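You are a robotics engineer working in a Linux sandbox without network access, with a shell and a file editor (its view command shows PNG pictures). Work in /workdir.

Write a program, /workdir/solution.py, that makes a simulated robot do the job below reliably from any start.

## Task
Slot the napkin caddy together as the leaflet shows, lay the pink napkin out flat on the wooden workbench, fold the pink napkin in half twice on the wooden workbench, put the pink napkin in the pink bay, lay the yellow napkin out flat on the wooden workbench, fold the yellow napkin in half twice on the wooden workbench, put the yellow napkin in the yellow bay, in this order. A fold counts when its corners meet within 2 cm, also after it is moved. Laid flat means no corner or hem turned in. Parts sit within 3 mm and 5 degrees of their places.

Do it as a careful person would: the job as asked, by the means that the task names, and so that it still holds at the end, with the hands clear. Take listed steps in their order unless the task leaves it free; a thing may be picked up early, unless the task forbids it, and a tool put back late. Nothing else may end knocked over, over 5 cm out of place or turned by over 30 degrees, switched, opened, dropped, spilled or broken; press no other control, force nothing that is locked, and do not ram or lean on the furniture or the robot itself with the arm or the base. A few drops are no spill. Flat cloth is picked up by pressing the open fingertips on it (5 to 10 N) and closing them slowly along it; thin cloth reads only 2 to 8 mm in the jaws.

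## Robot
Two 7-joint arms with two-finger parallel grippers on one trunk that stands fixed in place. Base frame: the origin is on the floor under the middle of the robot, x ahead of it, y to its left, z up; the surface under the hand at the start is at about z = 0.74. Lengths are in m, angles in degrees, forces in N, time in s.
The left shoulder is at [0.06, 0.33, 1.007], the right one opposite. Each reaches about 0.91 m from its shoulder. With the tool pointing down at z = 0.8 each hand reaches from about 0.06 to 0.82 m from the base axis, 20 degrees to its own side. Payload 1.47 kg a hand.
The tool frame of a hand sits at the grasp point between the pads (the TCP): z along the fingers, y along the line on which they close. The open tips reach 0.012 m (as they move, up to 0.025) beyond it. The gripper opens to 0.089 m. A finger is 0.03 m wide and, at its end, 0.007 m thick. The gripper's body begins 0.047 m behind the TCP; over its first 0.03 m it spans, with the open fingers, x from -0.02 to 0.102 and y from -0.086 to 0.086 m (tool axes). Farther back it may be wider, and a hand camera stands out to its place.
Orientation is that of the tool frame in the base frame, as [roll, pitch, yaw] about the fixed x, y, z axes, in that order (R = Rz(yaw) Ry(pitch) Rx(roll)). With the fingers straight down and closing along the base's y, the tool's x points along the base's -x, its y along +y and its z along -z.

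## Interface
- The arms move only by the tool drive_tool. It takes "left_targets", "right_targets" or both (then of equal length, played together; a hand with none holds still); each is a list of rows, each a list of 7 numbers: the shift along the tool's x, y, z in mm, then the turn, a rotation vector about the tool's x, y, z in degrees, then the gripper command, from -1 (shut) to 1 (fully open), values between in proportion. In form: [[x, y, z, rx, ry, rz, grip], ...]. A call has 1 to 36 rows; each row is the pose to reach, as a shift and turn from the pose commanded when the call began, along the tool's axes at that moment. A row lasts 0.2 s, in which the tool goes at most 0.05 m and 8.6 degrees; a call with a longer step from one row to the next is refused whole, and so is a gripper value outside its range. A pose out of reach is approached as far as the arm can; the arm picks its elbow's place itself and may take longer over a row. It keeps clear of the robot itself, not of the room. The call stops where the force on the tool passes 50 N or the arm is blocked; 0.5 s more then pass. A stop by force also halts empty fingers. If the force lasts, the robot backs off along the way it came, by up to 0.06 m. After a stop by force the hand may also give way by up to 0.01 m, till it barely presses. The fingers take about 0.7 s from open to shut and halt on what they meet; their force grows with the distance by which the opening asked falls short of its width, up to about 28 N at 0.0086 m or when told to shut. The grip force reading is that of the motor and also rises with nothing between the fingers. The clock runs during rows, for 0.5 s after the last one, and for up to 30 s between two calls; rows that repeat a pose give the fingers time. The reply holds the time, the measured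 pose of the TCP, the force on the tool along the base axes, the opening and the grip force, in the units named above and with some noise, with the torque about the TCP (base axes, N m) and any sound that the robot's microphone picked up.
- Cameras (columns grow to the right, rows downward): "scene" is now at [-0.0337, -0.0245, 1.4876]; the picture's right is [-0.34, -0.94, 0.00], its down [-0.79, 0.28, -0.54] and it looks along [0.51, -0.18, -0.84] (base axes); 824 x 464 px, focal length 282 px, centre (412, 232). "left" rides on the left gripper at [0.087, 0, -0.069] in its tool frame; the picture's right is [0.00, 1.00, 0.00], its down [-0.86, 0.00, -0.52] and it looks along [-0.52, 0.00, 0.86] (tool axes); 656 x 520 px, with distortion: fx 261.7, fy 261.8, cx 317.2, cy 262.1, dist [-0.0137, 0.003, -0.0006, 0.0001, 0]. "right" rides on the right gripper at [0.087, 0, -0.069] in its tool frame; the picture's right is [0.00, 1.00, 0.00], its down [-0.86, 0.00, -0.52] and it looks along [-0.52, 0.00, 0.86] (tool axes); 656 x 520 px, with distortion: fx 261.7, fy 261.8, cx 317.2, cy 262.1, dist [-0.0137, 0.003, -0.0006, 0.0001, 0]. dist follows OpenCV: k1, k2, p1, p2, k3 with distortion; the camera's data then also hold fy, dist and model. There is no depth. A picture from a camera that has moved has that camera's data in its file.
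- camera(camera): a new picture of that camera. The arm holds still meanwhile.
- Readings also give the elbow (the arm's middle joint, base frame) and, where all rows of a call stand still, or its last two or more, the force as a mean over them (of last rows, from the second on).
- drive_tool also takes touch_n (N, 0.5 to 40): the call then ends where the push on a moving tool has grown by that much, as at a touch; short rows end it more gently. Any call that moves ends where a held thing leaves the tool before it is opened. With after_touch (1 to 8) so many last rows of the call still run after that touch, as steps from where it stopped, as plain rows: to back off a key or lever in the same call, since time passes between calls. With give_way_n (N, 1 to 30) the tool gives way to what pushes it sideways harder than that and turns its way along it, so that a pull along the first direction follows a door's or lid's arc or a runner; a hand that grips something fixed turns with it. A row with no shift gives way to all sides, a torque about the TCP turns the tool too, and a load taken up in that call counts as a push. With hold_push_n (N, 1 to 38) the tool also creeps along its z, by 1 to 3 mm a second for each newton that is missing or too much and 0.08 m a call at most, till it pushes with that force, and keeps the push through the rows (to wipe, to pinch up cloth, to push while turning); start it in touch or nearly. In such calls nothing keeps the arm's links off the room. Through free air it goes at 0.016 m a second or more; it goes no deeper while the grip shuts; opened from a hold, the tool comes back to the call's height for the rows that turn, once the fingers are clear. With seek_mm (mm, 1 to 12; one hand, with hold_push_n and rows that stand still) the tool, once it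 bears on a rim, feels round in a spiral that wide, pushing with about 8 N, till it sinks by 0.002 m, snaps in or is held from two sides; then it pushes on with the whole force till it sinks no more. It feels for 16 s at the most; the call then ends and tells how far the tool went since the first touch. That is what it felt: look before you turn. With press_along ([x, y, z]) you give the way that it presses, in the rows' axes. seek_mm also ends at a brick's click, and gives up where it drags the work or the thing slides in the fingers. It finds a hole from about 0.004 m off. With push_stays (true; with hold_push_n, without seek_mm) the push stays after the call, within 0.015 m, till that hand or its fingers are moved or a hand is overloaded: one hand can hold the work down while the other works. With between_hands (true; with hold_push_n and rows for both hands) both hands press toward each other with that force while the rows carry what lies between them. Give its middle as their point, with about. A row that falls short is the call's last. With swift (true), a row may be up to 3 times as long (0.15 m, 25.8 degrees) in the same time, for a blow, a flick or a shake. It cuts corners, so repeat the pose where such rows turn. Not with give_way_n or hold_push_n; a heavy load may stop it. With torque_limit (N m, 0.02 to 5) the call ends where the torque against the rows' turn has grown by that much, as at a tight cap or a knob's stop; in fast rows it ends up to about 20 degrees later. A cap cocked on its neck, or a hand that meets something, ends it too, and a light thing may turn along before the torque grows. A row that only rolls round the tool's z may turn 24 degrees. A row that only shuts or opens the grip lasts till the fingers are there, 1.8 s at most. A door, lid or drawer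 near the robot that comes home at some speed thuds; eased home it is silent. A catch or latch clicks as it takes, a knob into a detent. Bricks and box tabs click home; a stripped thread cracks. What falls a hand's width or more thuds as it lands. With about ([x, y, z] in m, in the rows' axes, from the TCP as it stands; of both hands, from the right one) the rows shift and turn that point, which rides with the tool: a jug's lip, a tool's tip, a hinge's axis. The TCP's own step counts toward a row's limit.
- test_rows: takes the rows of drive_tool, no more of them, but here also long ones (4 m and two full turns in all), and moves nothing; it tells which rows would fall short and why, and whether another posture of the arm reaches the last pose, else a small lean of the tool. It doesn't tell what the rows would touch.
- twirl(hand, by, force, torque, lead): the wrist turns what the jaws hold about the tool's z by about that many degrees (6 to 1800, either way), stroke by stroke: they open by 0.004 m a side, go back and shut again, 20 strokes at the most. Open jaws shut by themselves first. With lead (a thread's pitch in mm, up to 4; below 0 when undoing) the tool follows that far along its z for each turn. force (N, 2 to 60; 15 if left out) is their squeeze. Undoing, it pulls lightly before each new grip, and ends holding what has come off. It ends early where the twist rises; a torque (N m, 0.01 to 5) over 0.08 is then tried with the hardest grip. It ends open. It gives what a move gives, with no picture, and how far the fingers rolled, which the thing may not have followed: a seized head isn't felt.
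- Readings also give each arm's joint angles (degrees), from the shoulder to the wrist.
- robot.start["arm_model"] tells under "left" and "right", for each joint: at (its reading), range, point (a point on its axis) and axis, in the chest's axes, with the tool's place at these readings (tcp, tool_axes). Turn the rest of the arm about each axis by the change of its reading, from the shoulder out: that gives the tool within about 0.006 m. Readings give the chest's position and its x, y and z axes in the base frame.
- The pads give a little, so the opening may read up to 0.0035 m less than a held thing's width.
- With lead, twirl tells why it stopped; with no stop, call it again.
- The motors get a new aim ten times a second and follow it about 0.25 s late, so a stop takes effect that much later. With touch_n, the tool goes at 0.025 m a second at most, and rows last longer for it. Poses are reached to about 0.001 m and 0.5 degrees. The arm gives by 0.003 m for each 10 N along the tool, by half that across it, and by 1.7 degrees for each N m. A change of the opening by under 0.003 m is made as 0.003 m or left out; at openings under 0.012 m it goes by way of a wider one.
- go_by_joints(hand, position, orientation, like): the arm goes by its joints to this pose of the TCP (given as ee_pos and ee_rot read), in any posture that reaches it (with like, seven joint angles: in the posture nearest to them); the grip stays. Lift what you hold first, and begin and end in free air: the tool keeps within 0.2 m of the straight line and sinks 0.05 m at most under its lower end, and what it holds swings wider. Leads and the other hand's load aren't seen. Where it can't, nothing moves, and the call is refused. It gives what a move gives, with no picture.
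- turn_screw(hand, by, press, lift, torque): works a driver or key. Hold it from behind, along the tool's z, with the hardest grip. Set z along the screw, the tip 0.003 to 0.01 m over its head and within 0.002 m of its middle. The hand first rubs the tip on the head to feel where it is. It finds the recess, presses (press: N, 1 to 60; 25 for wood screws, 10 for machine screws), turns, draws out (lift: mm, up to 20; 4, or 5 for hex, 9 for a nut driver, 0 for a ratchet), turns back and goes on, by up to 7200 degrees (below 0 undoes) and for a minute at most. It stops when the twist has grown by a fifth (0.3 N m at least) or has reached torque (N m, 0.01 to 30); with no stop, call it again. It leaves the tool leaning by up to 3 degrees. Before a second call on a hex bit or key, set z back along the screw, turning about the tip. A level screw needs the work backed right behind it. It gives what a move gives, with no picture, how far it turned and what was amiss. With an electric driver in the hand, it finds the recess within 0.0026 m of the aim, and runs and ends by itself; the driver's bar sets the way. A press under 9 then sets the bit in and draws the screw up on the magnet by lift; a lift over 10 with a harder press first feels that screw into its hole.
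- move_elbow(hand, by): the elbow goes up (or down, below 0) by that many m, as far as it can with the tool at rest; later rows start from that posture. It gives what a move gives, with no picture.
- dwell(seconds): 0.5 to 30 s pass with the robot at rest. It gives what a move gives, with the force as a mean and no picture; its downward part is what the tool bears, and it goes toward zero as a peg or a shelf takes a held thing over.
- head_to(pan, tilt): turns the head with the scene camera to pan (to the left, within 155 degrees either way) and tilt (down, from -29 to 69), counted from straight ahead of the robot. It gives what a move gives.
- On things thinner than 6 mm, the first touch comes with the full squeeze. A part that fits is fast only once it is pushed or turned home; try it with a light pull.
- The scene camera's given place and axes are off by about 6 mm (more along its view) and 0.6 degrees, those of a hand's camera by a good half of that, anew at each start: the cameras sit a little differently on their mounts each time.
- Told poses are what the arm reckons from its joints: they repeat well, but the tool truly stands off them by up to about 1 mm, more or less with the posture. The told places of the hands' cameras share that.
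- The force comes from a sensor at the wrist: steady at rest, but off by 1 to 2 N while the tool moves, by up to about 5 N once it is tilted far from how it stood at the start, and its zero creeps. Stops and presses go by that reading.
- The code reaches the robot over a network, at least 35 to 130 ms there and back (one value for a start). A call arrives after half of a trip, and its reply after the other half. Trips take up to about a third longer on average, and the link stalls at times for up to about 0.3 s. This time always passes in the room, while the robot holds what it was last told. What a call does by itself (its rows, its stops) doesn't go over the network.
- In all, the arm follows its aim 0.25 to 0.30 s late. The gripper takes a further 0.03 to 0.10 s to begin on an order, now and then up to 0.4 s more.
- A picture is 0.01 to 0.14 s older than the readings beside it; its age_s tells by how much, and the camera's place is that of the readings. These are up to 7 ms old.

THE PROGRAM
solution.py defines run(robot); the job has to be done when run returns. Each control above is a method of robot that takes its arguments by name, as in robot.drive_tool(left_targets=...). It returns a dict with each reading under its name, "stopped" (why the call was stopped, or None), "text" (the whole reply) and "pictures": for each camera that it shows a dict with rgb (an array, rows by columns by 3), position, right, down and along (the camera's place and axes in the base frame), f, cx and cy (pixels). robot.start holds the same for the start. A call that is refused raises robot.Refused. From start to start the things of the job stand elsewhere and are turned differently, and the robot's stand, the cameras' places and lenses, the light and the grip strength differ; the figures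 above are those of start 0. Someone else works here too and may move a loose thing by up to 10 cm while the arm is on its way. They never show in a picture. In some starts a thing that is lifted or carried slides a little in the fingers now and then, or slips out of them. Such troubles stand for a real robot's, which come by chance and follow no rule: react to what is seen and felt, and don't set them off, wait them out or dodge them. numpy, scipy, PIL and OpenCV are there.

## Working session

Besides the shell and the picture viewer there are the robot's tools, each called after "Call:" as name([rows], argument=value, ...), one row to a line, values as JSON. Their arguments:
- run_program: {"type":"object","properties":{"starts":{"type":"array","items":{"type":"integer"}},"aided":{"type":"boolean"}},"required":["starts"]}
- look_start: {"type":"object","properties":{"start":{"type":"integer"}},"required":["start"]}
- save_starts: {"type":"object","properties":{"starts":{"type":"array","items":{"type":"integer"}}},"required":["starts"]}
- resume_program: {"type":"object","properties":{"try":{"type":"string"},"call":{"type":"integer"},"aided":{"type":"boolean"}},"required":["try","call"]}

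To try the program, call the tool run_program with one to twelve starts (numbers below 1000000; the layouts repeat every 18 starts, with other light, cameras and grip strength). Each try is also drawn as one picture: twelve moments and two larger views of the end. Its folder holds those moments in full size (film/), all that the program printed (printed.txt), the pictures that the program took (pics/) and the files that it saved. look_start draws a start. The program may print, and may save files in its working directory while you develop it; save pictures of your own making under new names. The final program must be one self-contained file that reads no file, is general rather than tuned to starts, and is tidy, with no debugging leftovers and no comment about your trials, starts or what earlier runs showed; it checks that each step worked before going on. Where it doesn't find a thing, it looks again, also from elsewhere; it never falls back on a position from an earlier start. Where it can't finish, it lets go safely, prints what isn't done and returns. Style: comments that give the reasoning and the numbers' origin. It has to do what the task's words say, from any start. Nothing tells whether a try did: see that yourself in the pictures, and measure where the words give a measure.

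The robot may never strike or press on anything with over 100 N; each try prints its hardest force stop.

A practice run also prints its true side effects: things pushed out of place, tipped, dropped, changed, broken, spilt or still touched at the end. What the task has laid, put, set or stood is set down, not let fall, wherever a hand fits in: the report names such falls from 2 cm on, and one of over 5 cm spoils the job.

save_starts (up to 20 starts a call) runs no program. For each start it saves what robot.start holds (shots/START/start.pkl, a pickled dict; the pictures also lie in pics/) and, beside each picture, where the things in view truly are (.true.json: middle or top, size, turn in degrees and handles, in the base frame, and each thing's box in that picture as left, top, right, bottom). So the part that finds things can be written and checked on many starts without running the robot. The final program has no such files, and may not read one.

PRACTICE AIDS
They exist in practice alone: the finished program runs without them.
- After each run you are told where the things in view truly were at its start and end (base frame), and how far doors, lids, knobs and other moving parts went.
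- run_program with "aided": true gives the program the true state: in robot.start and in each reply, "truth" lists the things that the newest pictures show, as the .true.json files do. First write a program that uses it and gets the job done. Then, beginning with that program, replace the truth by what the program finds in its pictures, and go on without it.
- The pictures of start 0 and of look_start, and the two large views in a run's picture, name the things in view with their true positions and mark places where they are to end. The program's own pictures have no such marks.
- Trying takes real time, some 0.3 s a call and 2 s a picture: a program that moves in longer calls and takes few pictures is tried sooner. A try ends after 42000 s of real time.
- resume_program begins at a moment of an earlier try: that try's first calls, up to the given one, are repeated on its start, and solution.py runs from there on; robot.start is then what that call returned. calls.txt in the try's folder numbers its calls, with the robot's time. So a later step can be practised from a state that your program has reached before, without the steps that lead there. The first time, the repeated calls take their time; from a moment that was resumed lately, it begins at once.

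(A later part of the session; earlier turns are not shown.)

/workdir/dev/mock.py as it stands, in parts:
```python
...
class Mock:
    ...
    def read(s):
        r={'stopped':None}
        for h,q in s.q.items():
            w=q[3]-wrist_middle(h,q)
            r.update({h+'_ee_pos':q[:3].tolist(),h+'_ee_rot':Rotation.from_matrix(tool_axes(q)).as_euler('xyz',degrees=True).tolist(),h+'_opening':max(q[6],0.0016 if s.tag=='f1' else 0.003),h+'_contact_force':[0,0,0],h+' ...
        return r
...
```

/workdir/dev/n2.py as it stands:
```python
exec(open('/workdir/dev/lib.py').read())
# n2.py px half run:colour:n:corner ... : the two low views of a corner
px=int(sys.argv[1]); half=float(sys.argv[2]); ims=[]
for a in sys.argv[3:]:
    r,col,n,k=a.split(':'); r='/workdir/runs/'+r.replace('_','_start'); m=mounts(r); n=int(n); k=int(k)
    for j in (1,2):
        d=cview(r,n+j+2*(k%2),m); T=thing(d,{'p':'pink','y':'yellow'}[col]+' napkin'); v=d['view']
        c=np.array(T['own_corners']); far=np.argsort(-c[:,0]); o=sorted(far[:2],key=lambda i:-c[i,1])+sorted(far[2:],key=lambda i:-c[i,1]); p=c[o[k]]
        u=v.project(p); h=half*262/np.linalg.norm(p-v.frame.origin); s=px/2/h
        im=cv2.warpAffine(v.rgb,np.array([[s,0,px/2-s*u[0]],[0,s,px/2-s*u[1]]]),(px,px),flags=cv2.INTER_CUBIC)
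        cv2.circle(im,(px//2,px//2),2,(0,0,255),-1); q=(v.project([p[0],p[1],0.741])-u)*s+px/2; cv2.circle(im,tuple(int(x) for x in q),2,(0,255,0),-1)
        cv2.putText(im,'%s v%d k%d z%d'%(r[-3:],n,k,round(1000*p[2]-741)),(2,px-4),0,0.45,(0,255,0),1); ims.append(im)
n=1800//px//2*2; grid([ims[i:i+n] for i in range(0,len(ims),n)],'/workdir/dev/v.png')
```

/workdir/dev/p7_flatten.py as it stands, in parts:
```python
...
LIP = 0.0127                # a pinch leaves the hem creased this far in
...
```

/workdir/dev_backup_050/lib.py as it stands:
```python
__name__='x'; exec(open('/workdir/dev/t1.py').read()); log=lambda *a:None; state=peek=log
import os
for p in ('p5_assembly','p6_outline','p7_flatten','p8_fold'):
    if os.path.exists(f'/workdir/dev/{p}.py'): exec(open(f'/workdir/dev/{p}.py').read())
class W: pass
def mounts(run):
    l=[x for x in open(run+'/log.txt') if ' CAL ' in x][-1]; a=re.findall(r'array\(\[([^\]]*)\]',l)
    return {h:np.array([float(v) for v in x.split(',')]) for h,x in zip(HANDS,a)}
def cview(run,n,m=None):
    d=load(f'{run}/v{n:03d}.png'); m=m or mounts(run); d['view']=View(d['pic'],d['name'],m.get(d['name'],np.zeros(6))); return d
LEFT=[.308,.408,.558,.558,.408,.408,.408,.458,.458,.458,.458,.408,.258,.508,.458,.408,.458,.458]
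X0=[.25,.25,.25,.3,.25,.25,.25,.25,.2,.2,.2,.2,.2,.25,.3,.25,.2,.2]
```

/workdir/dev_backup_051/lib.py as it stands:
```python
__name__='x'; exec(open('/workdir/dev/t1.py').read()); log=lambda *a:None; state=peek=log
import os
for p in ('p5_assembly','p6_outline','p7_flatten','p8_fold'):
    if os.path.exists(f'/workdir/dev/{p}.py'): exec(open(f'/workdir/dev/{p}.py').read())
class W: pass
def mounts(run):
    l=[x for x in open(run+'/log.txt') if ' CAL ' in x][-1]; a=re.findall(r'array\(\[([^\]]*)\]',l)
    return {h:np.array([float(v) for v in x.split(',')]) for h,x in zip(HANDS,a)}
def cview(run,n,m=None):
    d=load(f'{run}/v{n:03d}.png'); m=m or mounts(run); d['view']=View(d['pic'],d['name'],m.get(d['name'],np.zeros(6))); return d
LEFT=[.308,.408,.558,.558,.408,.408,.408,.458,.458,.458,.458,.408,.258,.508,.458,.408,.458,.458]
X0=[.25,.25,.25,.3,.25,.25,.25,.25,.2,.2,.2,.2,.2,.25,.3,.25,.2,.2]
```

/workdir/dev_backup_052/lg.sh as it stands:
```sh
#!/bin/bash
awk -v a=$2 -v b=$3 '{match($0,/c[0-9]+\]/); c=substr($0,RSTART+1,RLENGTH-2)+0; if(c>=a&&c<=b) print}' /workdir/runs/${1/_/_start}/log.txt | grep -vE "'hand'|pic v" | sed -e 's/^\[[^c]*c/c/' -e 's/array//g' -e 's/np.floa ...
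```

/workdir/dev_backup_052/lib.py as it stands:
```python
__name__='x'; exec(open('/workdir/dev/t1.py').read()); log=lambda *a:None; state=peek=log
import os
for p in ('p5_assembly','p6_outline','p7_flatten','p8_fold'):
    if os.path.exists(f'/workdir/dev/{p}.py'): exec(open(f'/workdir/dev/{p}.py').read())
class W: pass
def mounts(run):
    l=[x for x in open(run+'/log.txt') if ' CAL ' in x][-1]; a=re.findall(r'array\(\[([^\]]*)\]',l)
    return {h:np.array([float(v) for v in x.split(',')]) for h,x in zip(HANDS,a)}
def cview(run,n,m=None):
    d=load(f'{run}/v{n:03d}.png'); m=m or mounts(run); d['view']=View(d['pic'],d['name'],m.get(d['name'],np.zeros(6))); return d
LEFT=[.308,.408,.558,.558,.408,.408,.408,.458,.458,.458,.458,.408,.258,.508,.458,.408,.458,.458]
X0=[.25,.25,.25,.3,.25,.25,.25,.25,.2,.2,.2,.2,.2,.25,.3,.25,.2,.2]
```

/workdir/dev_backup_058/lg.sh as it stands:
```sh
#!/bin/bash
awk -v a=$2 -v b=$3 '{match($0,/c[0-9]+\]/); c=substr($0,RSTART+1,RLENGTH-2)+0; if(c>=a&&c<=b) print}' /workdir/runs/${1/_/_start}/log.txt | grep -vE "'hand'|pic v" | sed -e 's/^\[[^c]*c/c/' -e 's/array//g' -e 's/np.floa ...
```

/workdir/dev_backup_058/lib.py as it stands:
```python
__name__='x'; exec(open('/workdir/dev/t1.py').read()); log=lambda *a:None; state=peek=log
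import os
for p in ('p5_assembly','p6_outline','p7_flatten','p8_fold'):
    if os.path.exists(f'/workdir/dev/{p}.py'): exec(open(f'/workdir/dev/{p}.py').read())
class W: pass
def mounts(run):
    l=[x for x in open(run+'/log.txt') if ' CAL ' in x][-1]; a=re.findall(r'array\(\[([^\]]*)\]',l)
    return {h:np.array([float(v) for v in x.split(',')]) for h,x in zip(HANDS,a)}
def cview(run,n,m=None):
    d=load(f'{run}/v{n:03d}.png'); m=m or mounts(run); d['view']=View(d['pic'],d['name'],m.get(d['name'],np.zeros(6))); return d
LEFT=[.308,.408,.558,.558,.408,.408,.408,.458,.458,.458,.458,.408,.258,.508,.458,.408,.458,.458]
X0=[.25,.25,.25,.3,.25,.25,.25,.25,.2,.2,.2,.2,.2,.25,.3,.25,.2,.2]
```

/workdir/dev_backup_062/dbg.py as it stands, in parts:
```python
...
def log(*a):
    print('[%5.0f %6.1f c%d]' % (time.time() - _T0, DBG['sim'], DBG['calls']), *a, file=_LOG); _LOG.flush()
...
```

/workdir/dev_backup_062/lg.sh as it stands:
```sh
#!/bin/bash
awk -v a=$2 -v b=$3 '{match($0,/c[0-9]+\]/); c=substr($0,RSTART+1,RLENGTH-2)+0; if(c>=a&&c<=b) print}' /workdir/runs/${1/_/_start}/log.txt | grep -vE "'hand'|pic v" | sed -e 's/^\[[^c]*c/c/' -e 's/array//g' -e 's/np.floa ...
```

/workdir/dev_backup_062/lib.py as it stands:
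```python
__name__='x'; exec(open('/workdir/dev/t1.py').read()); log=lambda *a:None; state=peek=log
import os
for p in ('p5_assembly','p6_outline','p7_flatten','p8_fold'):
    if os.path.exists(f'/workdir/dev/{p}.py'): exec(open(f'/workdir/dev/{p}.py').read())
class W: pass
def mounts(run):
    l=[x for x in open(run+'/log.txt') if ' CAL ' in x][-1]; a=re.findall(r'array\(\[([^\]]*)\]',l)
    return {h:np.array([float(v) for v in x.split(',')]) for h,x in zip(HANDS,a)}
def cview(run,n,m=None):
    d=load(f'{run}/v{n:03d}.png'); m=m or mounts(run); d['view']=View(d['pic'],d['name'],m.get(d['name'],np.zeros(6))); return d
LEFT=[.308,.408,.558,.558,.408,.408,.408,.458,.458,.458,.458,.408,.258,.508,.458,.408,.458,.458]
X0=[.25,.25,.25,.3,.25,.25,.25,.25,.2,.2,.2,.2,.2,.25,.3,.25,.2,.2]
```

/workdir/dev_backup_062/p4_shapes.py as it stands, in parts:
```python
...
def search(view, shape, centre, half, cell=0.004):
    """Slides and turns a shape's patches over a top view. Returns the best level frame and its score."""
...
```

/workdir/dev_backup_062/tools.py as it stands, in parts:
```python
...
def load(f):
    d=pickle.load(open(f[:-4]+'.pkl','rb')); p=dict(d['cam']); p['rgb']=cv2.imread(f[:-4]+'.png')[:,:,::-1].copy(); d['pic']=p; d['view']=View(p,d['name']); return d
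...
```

View /workdir/dev/v.png

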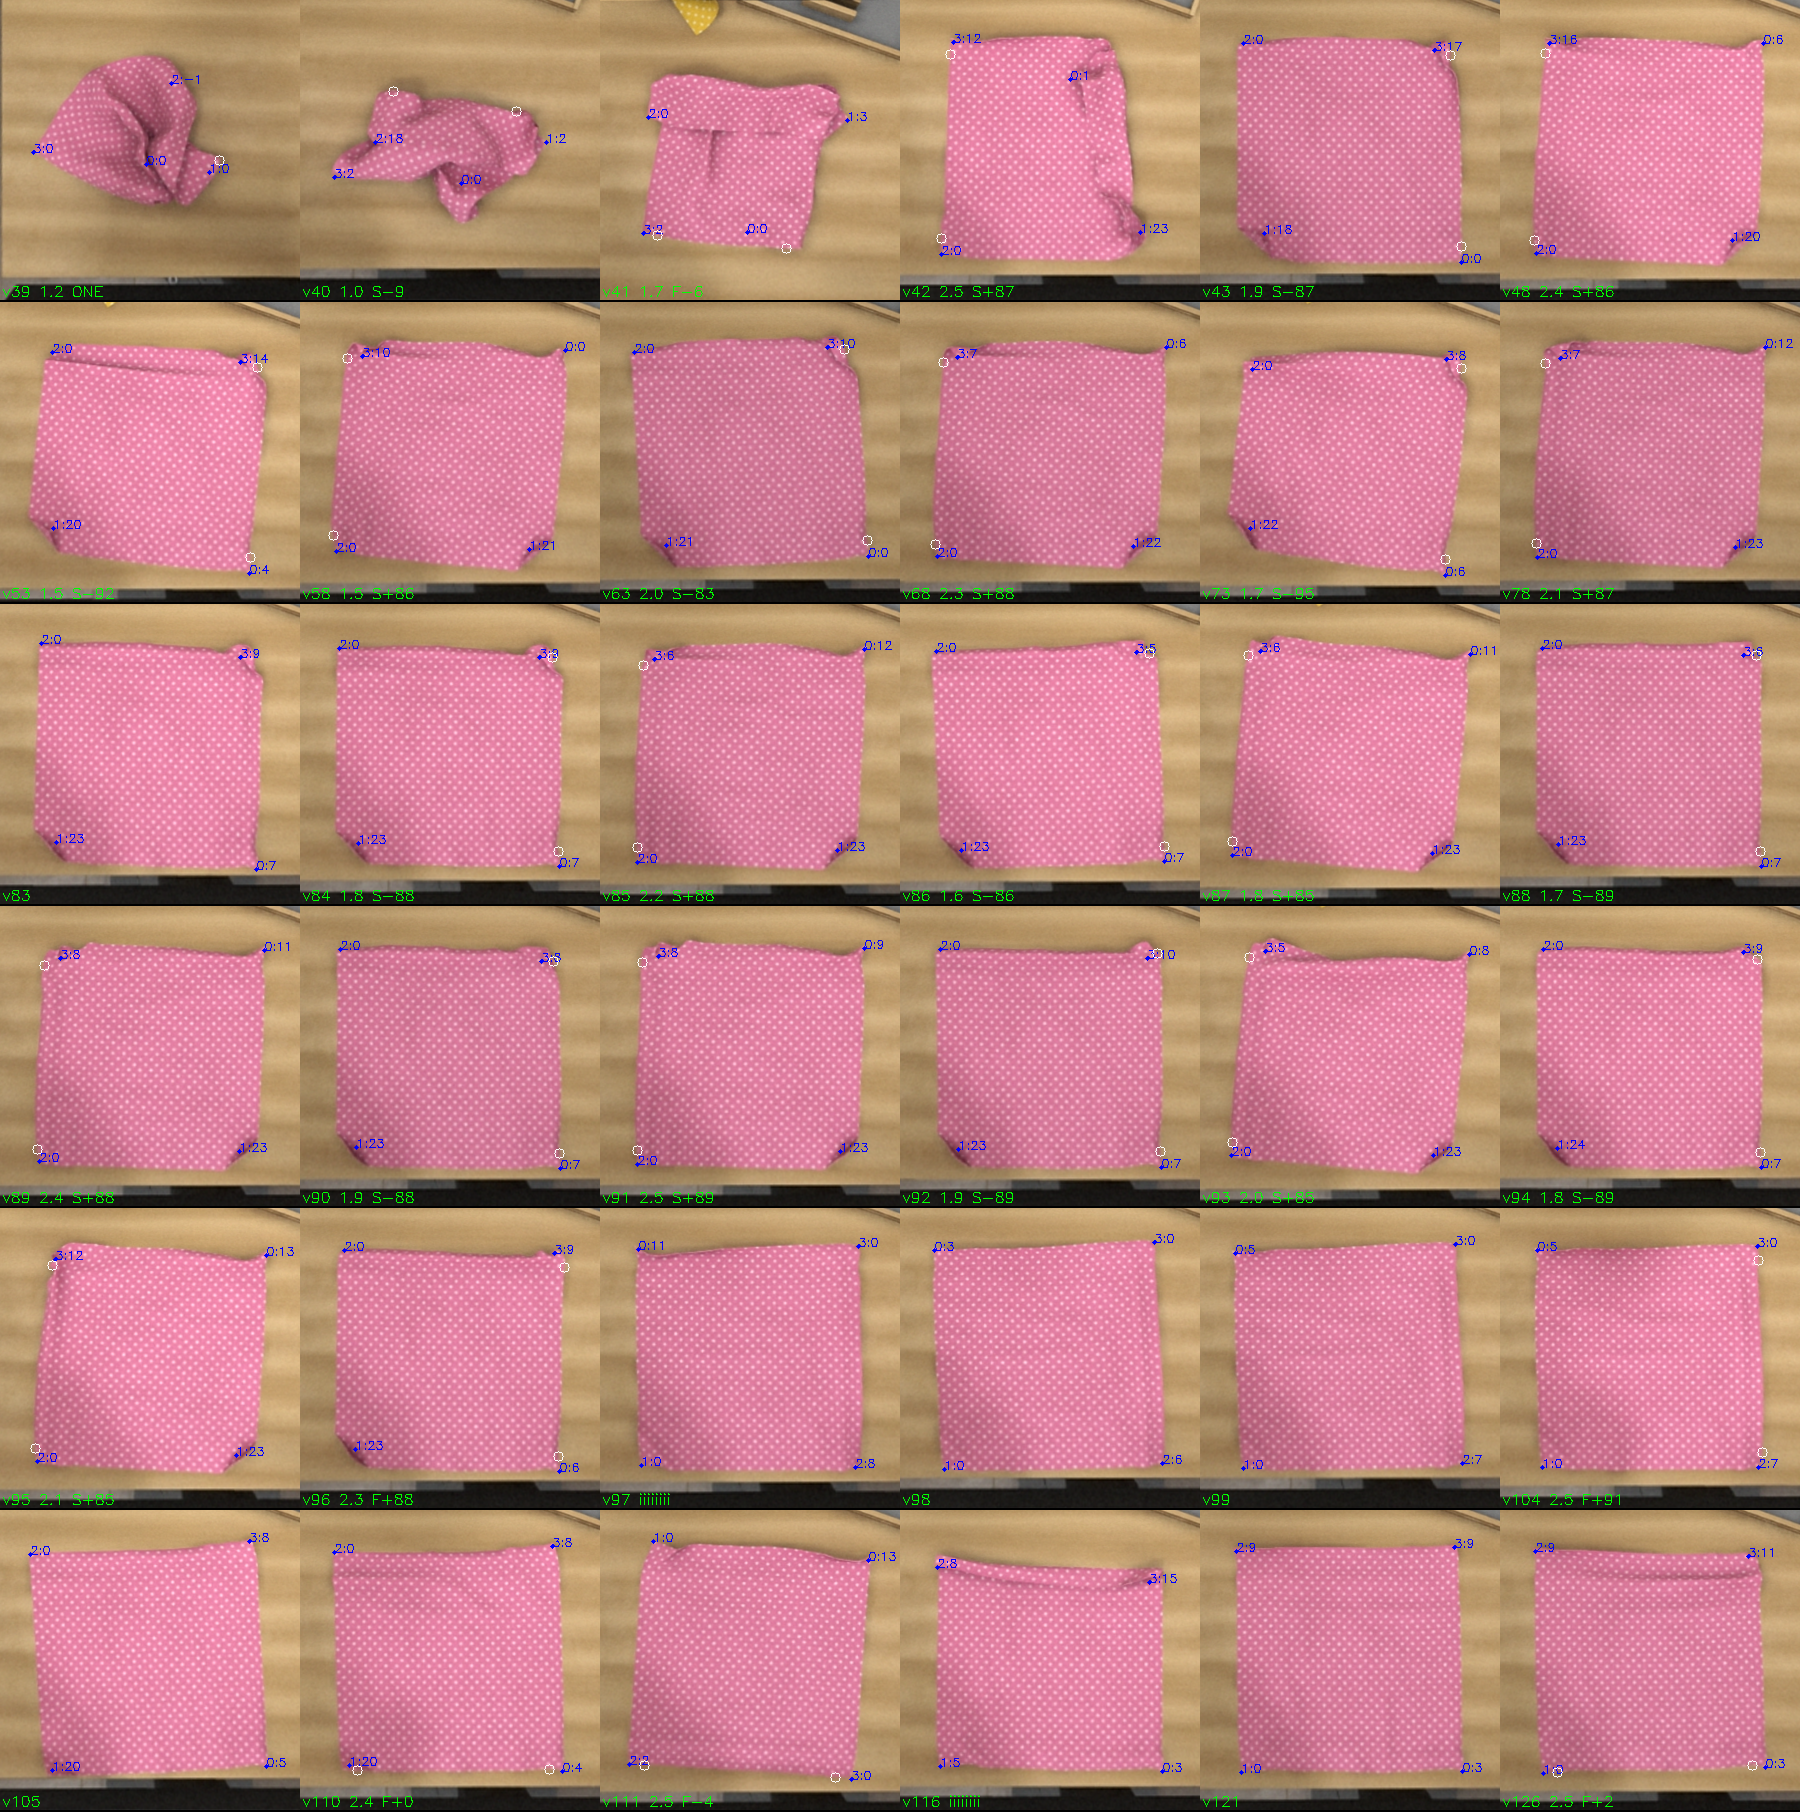

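```bash
cd /workdir; cat > dev/n6.py <<'EOF'
import re,glob,ast,pickle,numpy as np
EV=[]
for f in sorted(glob.glob('runs/05[4-9]*/log.txt')+glob.glob('runs/063*/log.txt')):
    ev=[];pic=0
    for l in open(f):
        if ' pic v' in l: pic=int(re.search(r'v(\d+)',l)[1])
        m=re.search(r'^\[ *\d+ +([\d.]+).*STATE (seen|FLAT|FOLD1|FOLD2|INBAY).* open ([\d.]+) .*(\[\[.*\]\])',l)
        if m: ev.append(dict(run=f[5:-8].replace('_start','_'),t=float(m[1]),kind=m[2],open=float(m[3]),c=np.array(ast.literal_eval(m[4])),pic=pic,act=[],spots=None,p=[]))
        elif ev and ' TWO ' in l: ev[-1]['act'].append(('F' if 'FLIP' in l else 'S',float(l.split()[-1]))); ev[-1]['spots']=np.array([[float(x) for x in s.split(',')] for s in re.findall(r"\(array\(\[([^\]]*)\]",l)])
        elif ev and ' PINCH ' in l: ev[-1]['p'].append([round(float(x)*1e4) for x in re.findall(r'\d\.\d+',l.split('PINCH')[1])])
        elif ev and ' ONE ' in l: ev[-1]['act'].append(('O',0))
        elif ev and ' IRON ' in l: ev[-1]['act'].append(('I',0))
        elif ev and 'SPOILT' in l: ev[-1]['act'].append(('X',l.split('SPOILT')[1].strip()))
        elif ev and ' LIP ' in l: ev[-1]['lip']=[round(float(x)*1e4) for x in re.findall(r'\d\.\d+',l.split('LIP')[1])[:2]]
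    EV.append(ev)
pickle.dump(EV,open('dev/n6.pkl','wb'))
T=[]
for ev in EV:
    for a,b in zip(ev,ev[1:]):
        if a['act'] and a['act'][0][0]=='F' and a['open']>0.6 and b['open']>0.85:
            for h,s in enumerate(a['spots']):
                d=np.linalg.norm(a['c'][:,:2]-s,axis=1); k=d.argmin()
                T.append((abs(a['act'][0][1])>45,a['open']>0.88,round(a['c'][k,2]*1000-741),round(b['c'][k,2]*1000-741),round(d[k]*1000),a['p'][-1][h],h))
T=np.array(T,float)
for side in (0,1):
  for op in (0,1):
    for lo,hi in ((-5,1),(1,4),(4,8),(8,13),(13,40)):
        s=T[(T[:,0]==side)&(T[:,1]==op)&(T[:,2]>lo)&(T[:,2]<=hi)]
        print('side' if side else 'near','open' if op else 'part',(lo,hi),len(s),'lip after: %.2f'%np.mean(s[:,3]>=7) if len(s) else '')
s=T[T[:,2]<=1]
for lo,hi in ((0,14),(14,18),(18,22),(22,27),(27,35),(35,200)):
    q=s[(s[:,4]>lo)&(s[:,4]<=hi)]; print('dist',lo,hi,len(q),np.mean(q[:,3]>=7))
EOF
python3 dev/n6.py
```

```text
near part (-5, 1) 78 lip after: 0.95
near part (1, 4) 19 lip after: 0.63
near part (4, 8) 13 lip after: 0.38
near part (8, 13) 19 lip after: 0.21
near part (13, 40) 9 lip after: 0.33
near open (-5, 1) 277 lip after: 0.98
near open (1, 4) 64 lip after: 0.77
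near open (4, 8) 56 lip after: 0.43
near open (8, 13) 48 lip after: 0.33
near open (13, 40) 9 lip after: 0.11
side part (-5, 1) 12 lip after: 0.92
side part (1, 4) 3 lip after: 0.67
side part (4, 8) 1 lip after: 1.00
side part (8, 13) 8 lip after: 0.50
side part (13, 40) 0 
side open (-5, 1) 18 lip after: 0.89
side open (1, 4) 4 lip after: 0.75
side open (4, 8) 10 lip after: 0.70
side open (8, 13) 15 lip after: 0.40
side open (13, 40) 5 lip after: 0.40
dist 0 14 48 1.0
dist 14 18 279 0.967741935483871
dist 18 22 57 0.9473684210526315
dist 22 27 1 0.0
dist 27 35 0 nan
dist 35 200 0 nan
numpy/_core/fromnumeric.py:3860: RuntimeWarning: Mean of empty slice.
  return _methods._mean(a, axis=axis, dtype=dtype,
numpy/_core/_methods.py:144: RuntimeWarning: invalid value encountered in scalar divide
  ret = ret.dtype.type(ret / rcount)
```

```bash
cd /workdir; python3 dev/n2.py 225 0.045 063_171:p:60:1 063_171:p:65:1 063_171:p:106:1 063_171:p:111:1 063_173:p:44:1 063_173:p:49:1 063_170:p:63:1 063_170:p:69:1 063_170:y:127:1 063_170:y:134:1 063_170:y:182:1 063_170:y:189:1 063_172:p:147:0 063_172:p:152:0 063_174:y:163:0 063_174:y:168:0 063_179:y:90:0 063_179:y:95:0 063_178:p:104:1 063_178:p:110:1 063_171:y:139:0 063_171:y:144:0 063_175:p:45:0 063_175:p:50:0; grep -E "IRON|LIPS" runs/063_start171/log.txt | sed -n 10,32p
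```

```text
[ 1985  583.1 c356] LIPS pink 50 [10, 5, 3, 0] [7, 4, 2, -2]
[ 2262  641.0 c387] LIPS pink 55 [0, 16, 0, 3] [-1, 6, -3, 0]
[ 2513  700.9 c418] LIPS pink 60 [12, 10, 7, 0] [9, 8, 5, 0]
[ 2548  707.7 c422] IRON left [0.2223 0.0196] [-1.     -0.0034]
[ 2591  718.5 c428] IRON left [0.4653 0.0205] [1.     0.0034]
[ 2626  727.8 c433] IRON left [0.2175 0.2396] [-1.     -0.0034]
[ 2659  738.1 c438] IRON left [0.4635 0.2405] [1.     0.0034]
[ 2687  747.1 c443] IRON left [0.2323 0.0037] [ 0.0034 -1.    ]
[ 2716  755.2 c448] IRON left [0.2315 0.2557] [-0.0034  1.    ]
[ 2742  764.1 c453] IRON left [0.4523 0.0034] [ 0.0034 -1.    ]
[ 2769  772.4 c458] IRON left [0.4515 0.2584] [-0.0034  1.    ]
[ 2809  792.2 c472] LIPS pink 65 [10, 3, 5, 0] [8, 2, 2, -2]
[ 3050  852.3 c503] LIPS pink 70 [0, 13, 0, 4] [-2, 6, -4, 1]
[ 3253  913.0 c534] LIPS pink 75 [12, 9, 6, 0] [7, 6, 3, 0]
[ 3289  919.9 c538] IRON left [0.2217 0.0229] [-1.      0.0041]
[ 3332  929.8 c543] IRON left [0.4637 0.0219] [ 1.     -0.0041]
[ 3367  938.1 c548] IRON left [0.2186 0.2429] [-1.      0.0041]
[ 3406  946.6 c553] IRON left [0.4636 0.2419] [ 1.     -0.0041]
[ 3448  956.5 c558] IRON left [0.2306 0.0039] [-0.0041 -1.    ]
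[ 3476  964.3 c564] IRON left [0.2317 0.2589] [0.0041 1.    ]
[ 3508  973.0 c569] IRON left [0.4506 0.005 ] [-0.0041 -1.    ]
[ 3542  981.5 c574] IRON left [0.4517 0.258 ] [0.0041 1.    ]
[ 3588  998.3 c588] LIPS pink 80 [10, 3, 6, 0] [8, 3, 4, -1]
```

View /workdir/dev/v.png

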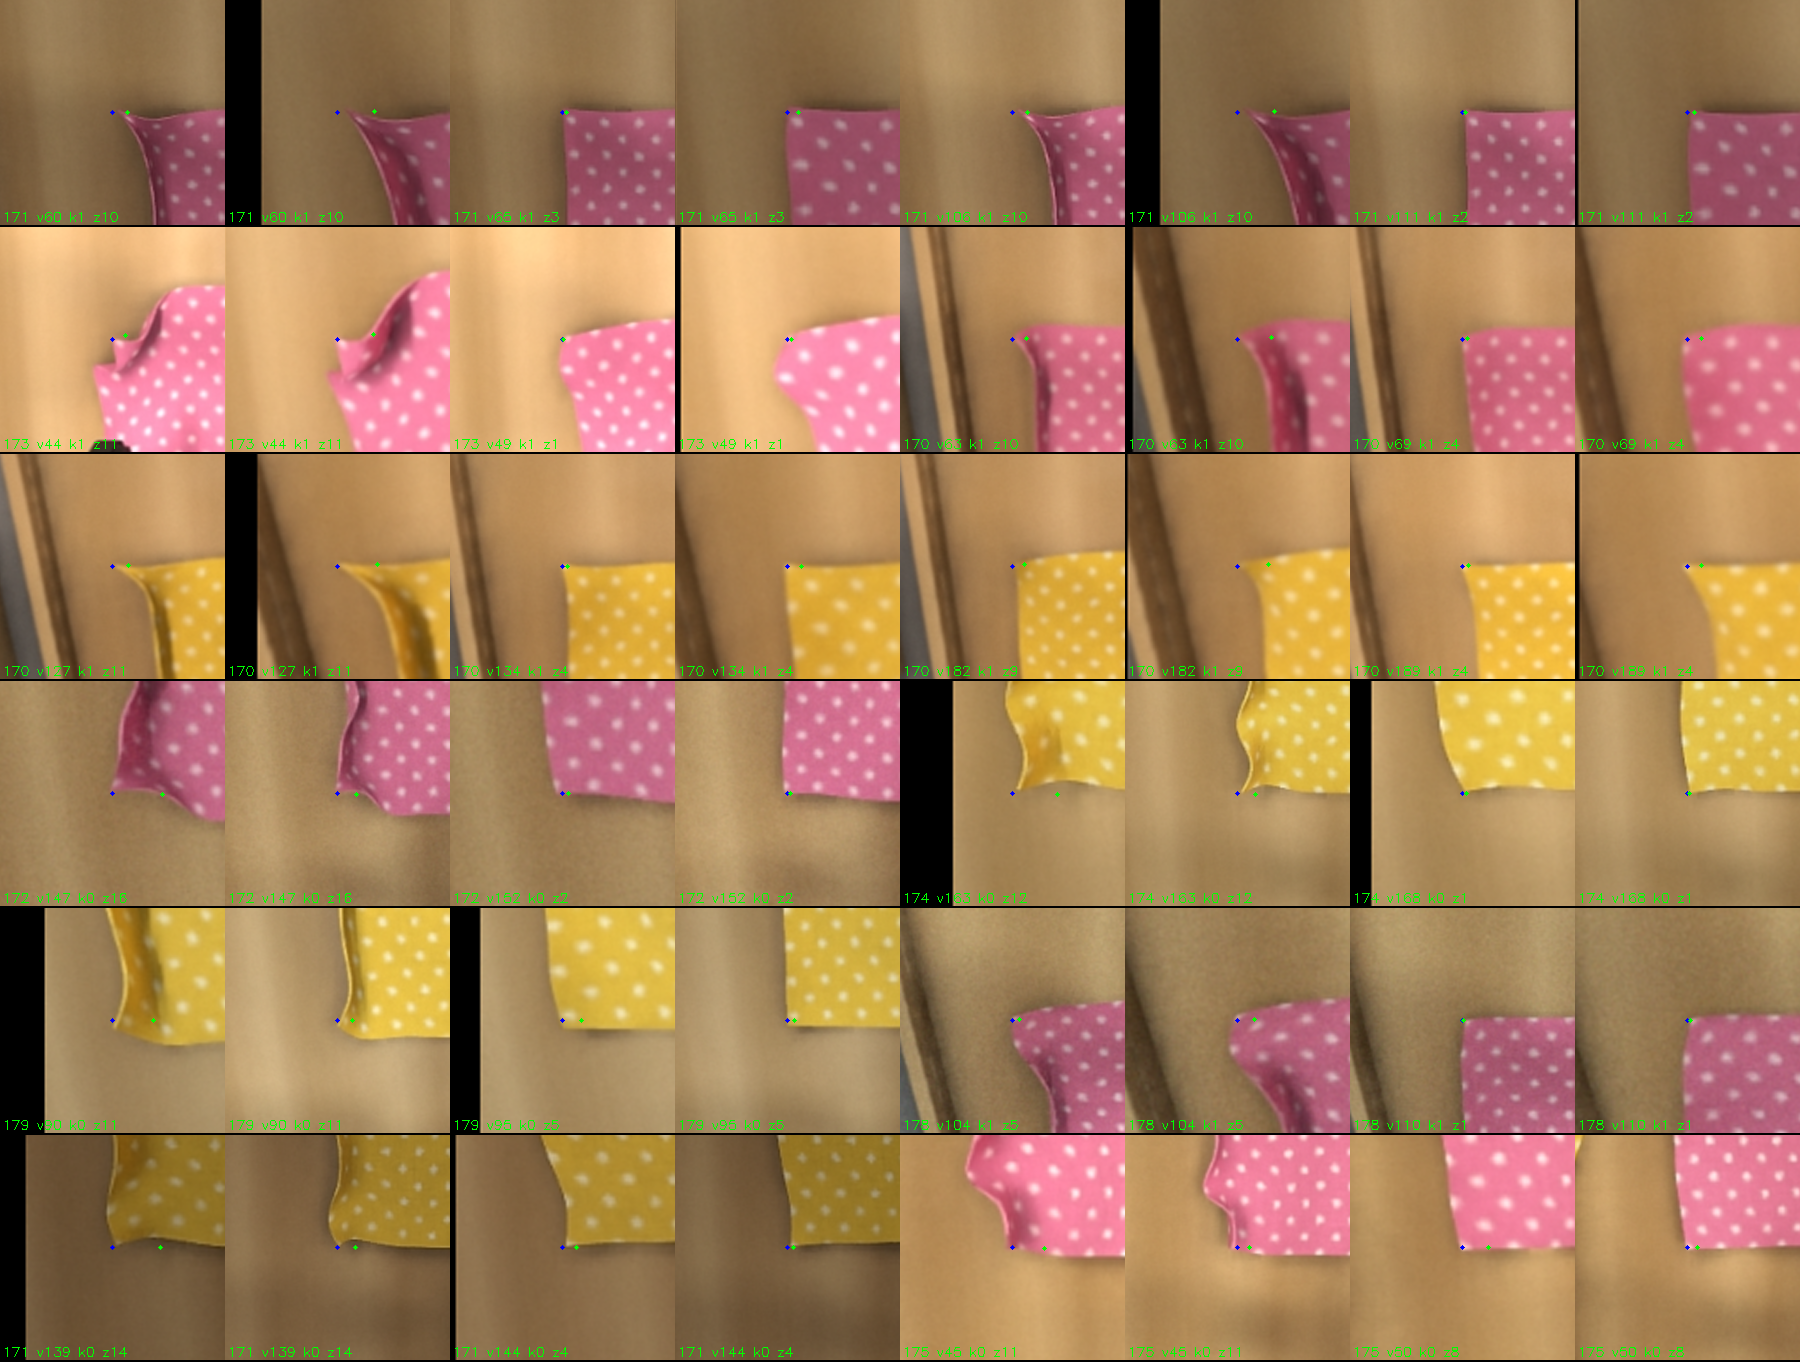

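```bash
cd /workdir; cat > dev/n7.py <<'EOF'
import pickle,numpy as np
EV=pickle.load(open('dev/n6.pkl','rb'))
T=[]
for ev in EV:
    for i,(a,b) in enumerate(zip(ev,ev[1:])):
        if a['act'] and a['act'][0][0]=='F' and a['open']>0.6 and b['open']>0.85:
            j=i+1
            while j<len(ev)-1 and ev[j]['kind']=='seen' and (not ev[j]['act'] or ev[j]['act'][0][0]=='I'): j+=1
            ironed=any(e['act'] and e['act'][0][0]=='I' for e in ev[i+1:j])
            for h,s in enumerate(a['spots']):
                d=np.linalg.norm(a['c'][:,:2]-s,axis=1); k=d.argmin(); u=(a['spots'][1-h]-s); u/=np.linalg.norm(u)
                T.append((round(a['c'][k,2]*1000-741),round(b['c'][k,2]*1000-741),round(ev[j]['c'][k,2]*1000-741) if ironed else -9,round((s-a['c'][k,:2])@u*1000),h))
T=np.array(T,float)
for name,s in (('flat',T[T[:,0]<=1]),('1-4',T[(T[:,0]>1)&(T[:,0]<=4)]),('stand',T[T[:,0]>4])):
  for lo,hi in ((-20,9),(9,12),(12,14),(14,16),(16,18),(18,22),(22,200)):
    q=s[(s[:,3]>lo)&(s[:,3]<=hi)]; r=q[(q[:,2]>-9)&(q[:,1]>=7)]
    if len(q): print(name,lo,hi,len(q),'lip %.2f'%np.mean(q[:,1]>=7),'kept',(r[:,2]>=6).sum(),'of',len(r))
print()
R=[]
for ev in EV:
    for i,e in enumerate(ev):
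        if e['kind']!='FLAT': continue
        c=e['c']; far=np.argsort(-c[:,0]); o=sorted(far[:2],key=lambda i:-c[i,1])+sorted(far[2:],key=lambda i:-c[i,1])
        nxt=[x for x in ev[i+1:i+2]]
        if any(a[0]=='X' for a in e['act']) or not nxt: R.append((min(c[o[:2],2])*1000-741,e['run'],'nogrip',e.get('lip'))); continue
        n=nxt[0]['c']; rej=any(a[0]=='X' for a in nxt[0]['act'])
        for k in (0,1): R.append((c[o[k],2]*1000-741,e['run'],round(1000*np.linalg.norm(n[o[k]]-n[o[k+2]])),'rej'*rej))
for lo,hi in ((-5,1.5),(1.5,3.5),(3.5,5.5),(5.5,7.5),(7.5,9.5),(9.5,30)):
    print(lo,hi,sorted([str(r[2])+(r[3] if isinstance(r[3],str) else '') for r in R if lo<r[0]<=hi],key=lambda s:(len(s.replace('rej','')),s)))
EOF
python3 dev/n7.py
```

```text
flat -20 9 10 lip 1.00 kept 5 of 5
flat 9 12 8 lip 1.00 kept 4 of 4
flat 12 14 35 lip 1.00 kept 18 of 18
flat 14 16 129 lip 0.96 kept 93 of 100
flat 16 18 152 lip 0.97 kept 102 of 111
flat 18 22 51 lip 0.94 kept 34 of 39
1-4 -20 9 1 lip 1.00 kept 1 of 1
1-4 9 12 1 lip 1.00 kept 1 of 1
1-4 12 14 9 lip 0.67 kept 3 of 6
1-4 14 16 46 lip 0.74 kept 17 of 26
1-4 16 18 30 lip 0.77 kept 11 of 18
1-4 18 22 3 lip 0.33 kept 0 of 0
stand -20 9 16 lip 0.38 kept 2 of 3
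stand 9 12 23 lip 0.26 kept 1 of 5
stand 12 14 56 lip 0.39 kept 8 of 16
stand 14 16 68 lip 0.34 kept 8 of 19
stand 16 18 21 lip 0.52 kept 4 of 11
stand 18 22 6 lip 0.50 kept 1 of 3
stand 22 200 3 lip 0.67 kept 1 of 1

-5 1.5 ['3', '5', '7', '9', '9', '10', '11', '11', '12', '12rej', '14', '14', '15', '18rej', '22', '23rej', '23rej', '28rej', '31rej', '33', '38', 'nogrip', 'nogrip', 'nogrip', 'nogrip', 'nogrip', 'nogrip', 'nogrip', 'nogrip', 'nogrip', 'nogrip']
1.5 3.5 ['7', '8', '14', '15', '23', '24', '24', 'nogrip', 'nogrip', 'nogrip', 'nogrip', 'nogrip']
3.5 5.5 ['3', '4', '4', '5', '5', '6', '6', '6', '7', '7', '7rej', '8', '10', '10', '10', '10', '10', '10rej', '11', '15', '16']
5.5 7.5 ['1', '2', '3', '3', '5', '5', '6', '6', '7', '7rej', '9', '10', '10', '13', '13', '14rej', '14rej', '29', 'nogrip', 'nogrip', 'nogrip', 'nogrip', 'nogrip', 'nogrip']
7.5 9.5 ['1', '1', '1', '1', '1', '1', '1', '1', '1', '2', '2', '2', '2', '2', '2', '2', '2', '2', '2', '2', '2', '2', '2rej', '3', '3', '3', '3', '3', '3', '3', '3', '3', '3', '3', '3', '4', '4', '4', '4', '4', '4', '4', '4', '4', '4', '4', '4', '5', '5', '5', '5', '5', '5', '5', '5', '5', '5', '5', '5', '5', '6', '7', '7', '7', '8', '8', '8', '8', '8', '8', '8rej', '9', '9', '9', '10rej', '11', '14rej', '17rej', '18', '18', '21rej', '22', '24rej', '27rej', '36rej', '37rej', 'nogrip', 'nogrip', 'nogrip', 'nogrip', 'nogrip', 'nogrip']
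9.5 30 ['1', '1', '1', '1', '1', '1', '1', '1', '1', '2', '2', '2', '2', '2', '2', '2', '2', '2', '2', '2', '2', '2', '2', '2', '2', '3', '3', '3', '3', '3', '3', '3', '3', '3', '3', '3', '3', '3', '3', '3', '3', '3rej', '4', '4', '4', '4', '4', '4', '4', '4', '4', '4', '4', '4', '4', '4rej', '5', '5', '5', '5', '5', '5', '5', '5', '5rej', '6', '6', '6', '6', '6', '6', '6', '6', '6', '6', '6rej', '6rej', '7', '7', '7', '7', '7', '7rej', '7rej', '8', '8', '8', '8', '8', '9', '9', '10', '11', '14', '14rej', '14rej', '16', '16rej', '17', '17', '17rej']
```

```bash
cd /workdir; cat >> dev/n7.py <<'EOF'
print([(round(r[0]),r[1],r[3]) for r in R if r[2]=='nogrip'])
print([(round(r[0]),r[1],r[2],r[3]) for r in R if r[2]!='nogrip' and r[0]>5.5 and (r[2]>13)])
L=pickle.load(open('dev/n1.pkl','rb'))
print(sorted((r[4][k],r[5][k]) for r in L for k in (0,1) if r[3]=='iron' and r[4][k]<9))
EOF
python3 dev/n7.py | tail -3; python3 dev/n3.py 300 063_177 y 140 220
```

```text
[(0, '054_128', [0, 15]), (0, '054_129', [17, 17]), (8, '057_144', [18, 18]), (9, '057_144', [18, 18]), (8, '057_144', [18, 18]), (2, '057_144', [18, 18]), (9, '057_144', [18, 18]), (3, '057_144', [18, 18]), (0, '057_148', [18, 18]), (7, '057_148', [18, 18]), (7, '057_148', [18, 18]), (6, '057_148', [18, 18]), (7, '057_148', [18, 18]), (3, '057_149', [0, 16]), (2, '057_149', [0, 16]), (0, '057_152', [16, 20]), (0, '057_153', [0, 16]), (7, '057_154', [15, 21]), (1, '057_154', [15, 0]), (0, '057_155', [16, 19]), (1, '058_160', [0, 19]), (8, '063_168', [17, 17]), (0, '063_172', [17, 0]), (9, '063_172', [17, 13]), (0, '063_174', [0, 15]), (7, '063_174', [15, 15]), (2, '063_177', [15, 0])]
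[(9, '054_121', 18, ''), (8, '054_122', 18, ''), (9, '054_130', 14, 'rej'), (8, '054_130', 37, 'rej'), (9, '056_135', 22, ''), (12, '056_135', 16, ''), (8, '056_136', 21, 'rej'), (10, '056_138', 14, 'rej'), (10, '056_138', 14, ''), (11, '056_138', 17, ''), (11, '056_143', 14, 'rej'), (7, '057_147', 14, 'rej'), (6, '057_147', 14, 'rej'), (9, '057_155', 24, 'rej'), (9, '057_155', 27, 'rej'), (9, '057_155', 17, 'rej'), (8, '057_155', 36, 'rej'), (10, '058_159', 17, ''), (6, '058_162', 29, ''), (16, '063_177', 16, 'rej'), (11, '063_179', 17, 'rej')]
[(0, -2), (0, -1), (0, 4), (0, 4), (1, 1), (1, 1), (1, 2), (1, 2), (2, 1), (2, 2), (3, 1), (3, 2), (3, 3), (3, 3), (3, 5), (4, 2), (4, 4), (4, 4), (4, 4), (4, 5), (4, 5), (5, 4), (5, 4), (5, 4), (5, 5), (5, 8), (6, 5), (7, 5), (7, 6), (7, 6), (7, 6), (7, 6), (7, 7), (7, 7), (7, 9), (7, 9), (8, 5), (8, 7), (8, 7), (8, 7), (8, 7), (8, 7), (8, 7), (8, 9), (8, 10)]
```

View /workdir/dev/v.png

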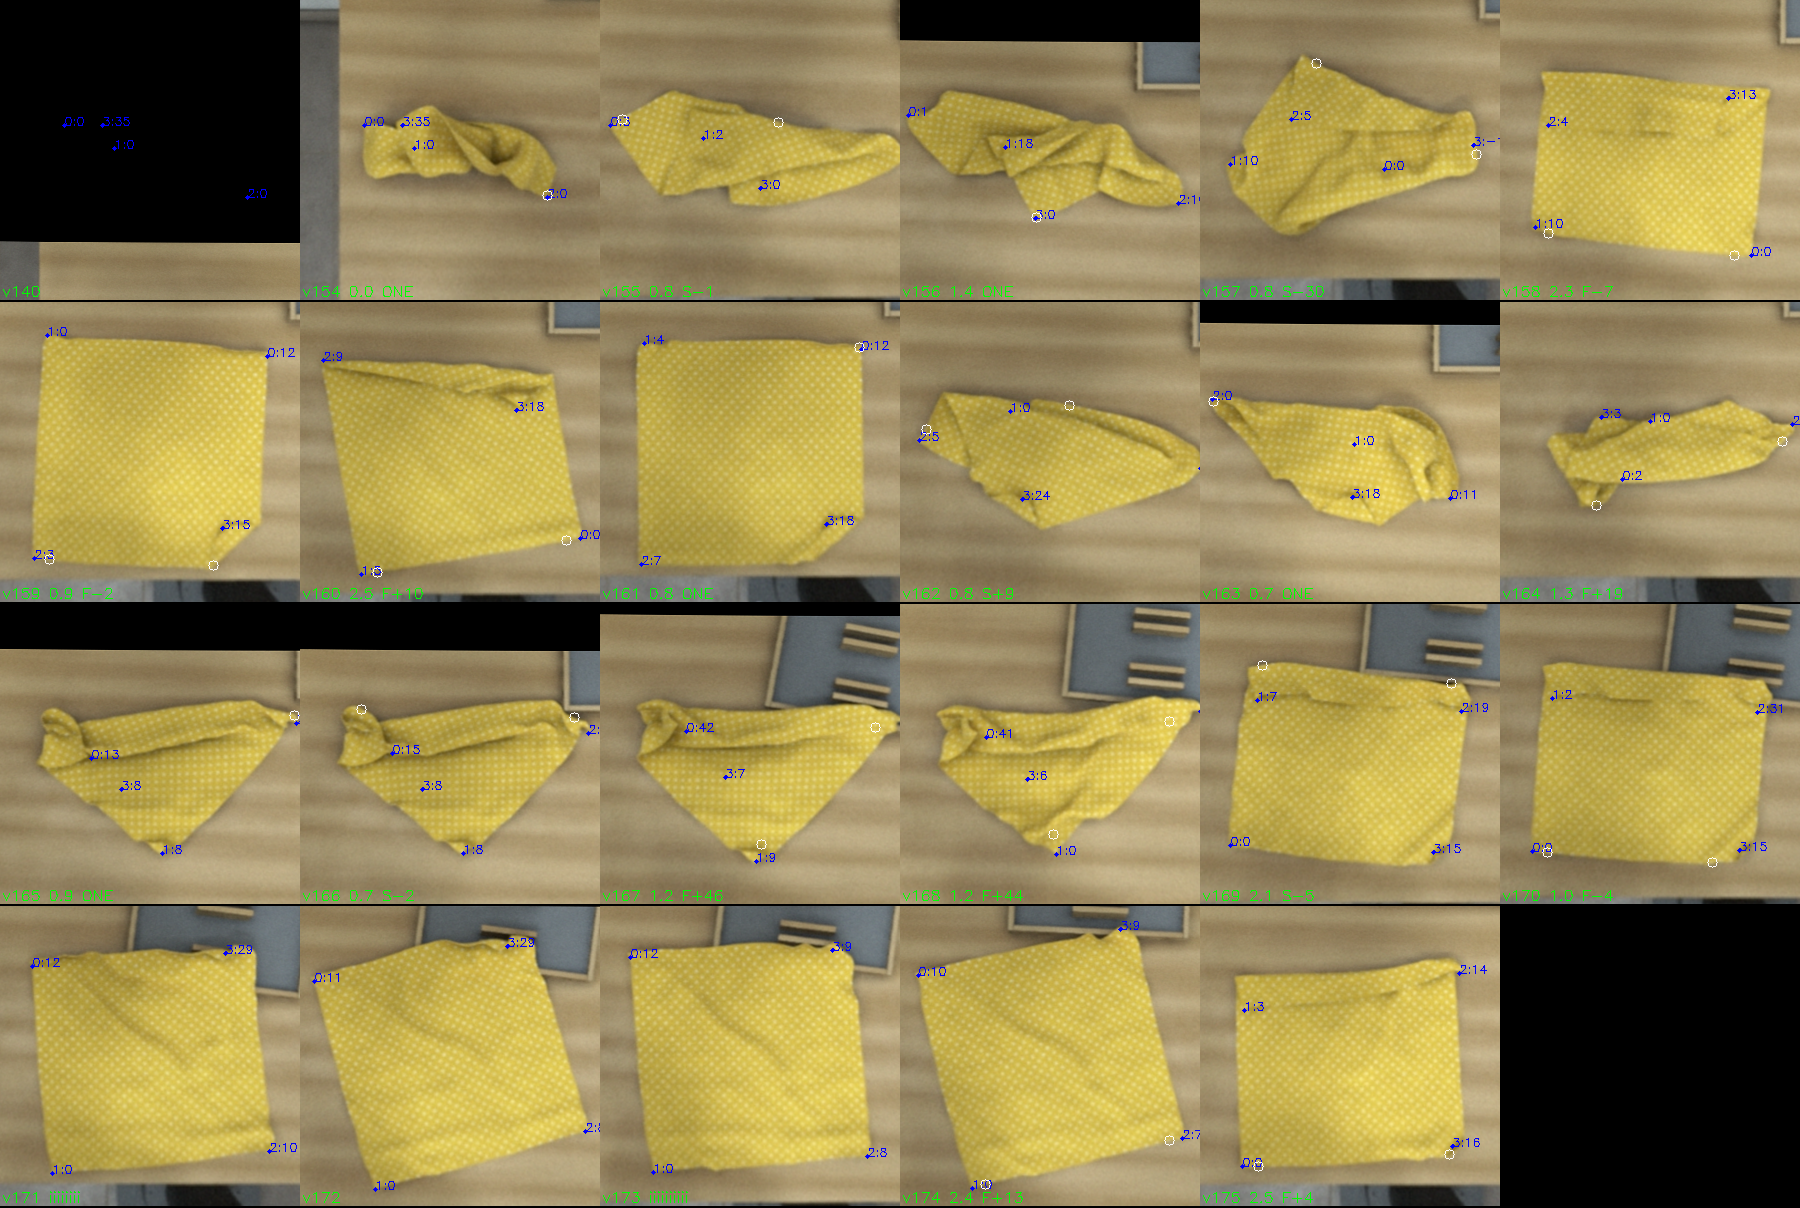

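```bash
cd /workdir; cat > dev/n8.py <<'EOF'
exec(open('/workdir/dev/lib.py').read())
for r in sorted(glob.glob('runs/063*')+glob.glob('runs/05[4678]*')):
    out=[];last=None
    for f in sorted(glob.glob(r+'/v*.pkl')):
        d=pickle.load(open(f,'rb')); T=[t for t in d['truth'] or [] if t['name']=='board tray']
        if not T: continue
        p=np.array(T[0]['centre'][:2]); y=[v for k,v in T[0].items() if 'yaw' in k or 'turn' in k][0]
        if last is None or np.linalg.norm(p-last)>0.006: out.append((f[-8:-4],p.round(3).tolist(),round(y))); last=p
    if len(out)>1: print(r,out)
EOF
python3 dev/n8.py; dev/lg.sh 063_177 164 168 | cut -c1-260
```

```text
runs/054_start129 [('v002', [0.675, 0.111], -90), ('v033', [0.684, 0.111], -90)]
runs/054_start131 [('v002', [0.617, -0.027], -93), ('v056', [0.621, -0.035], -91)]
runs/056_start134 [('v002', [0.578, 0.026], -87), ('v082', [0.598, 0.063], -96), ('v089', [0.604, 0.09], -99)]
runs/057_start152 [('v002', [0.578, 0.026], -87), ('v040', [0.557, 0.017], -82), ('v043', [0.564, 0.017], -83), ('v059', [0.54, 0.018], -83), ('v060', [0.534, 0.012], -82)]
runs/058_start165 [('v002', [0.675, 0.111], -90), ('v033', [0.685, 0.111], -90)]
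runs/063_start177 [('v002', [0.63, -0.039], -90), ('v167', [0.563, 0.083], -101), ('v168', [0.586, 0.096], -96), ('v170', [0.559, 0.094], -97), ('v172', [0.606, 0.101], -97), ('v174', [0.661, 0.107], -93)]
c164]     r[.641 -.2904 .8467][-180.0 .0 90.0] F[-.19 -.07 -.9] o0.0081 j7=-84 
c165]     r[.6408 -.2902 .8451][-180.0 .0 90.0] F[-.27 -.09 -.89] o0.0081 j7=-84 
c166]     r[.6412 -.2904 .8426][-180.0 .0 90.0] F[-.28 -.17 -.83] o0.0081 j7=-84 
c167]    {'touch_n': 8} r[.6421 -.2903 .8128][-180.0 .0 90.0] F[-.7 -.1 .3] o0.0081 j7=-84 stopped in row 9 (right hand): the force on the tool changed by as much as was asked; the commanded pose now 
c167] down [ .9877  .2828 -.1    -.0051  0.     -.1     0.    ]
c168]    {'hold_push_n': 12 'press_along': [1.0842021724855044e-19 .0017453283658984222 .9999984769132877]} r[.6422 -.2903 .8128][179.9 .0 90.0] F[-5.98 -.64 10.47] o0.0081 j7=-84 
```

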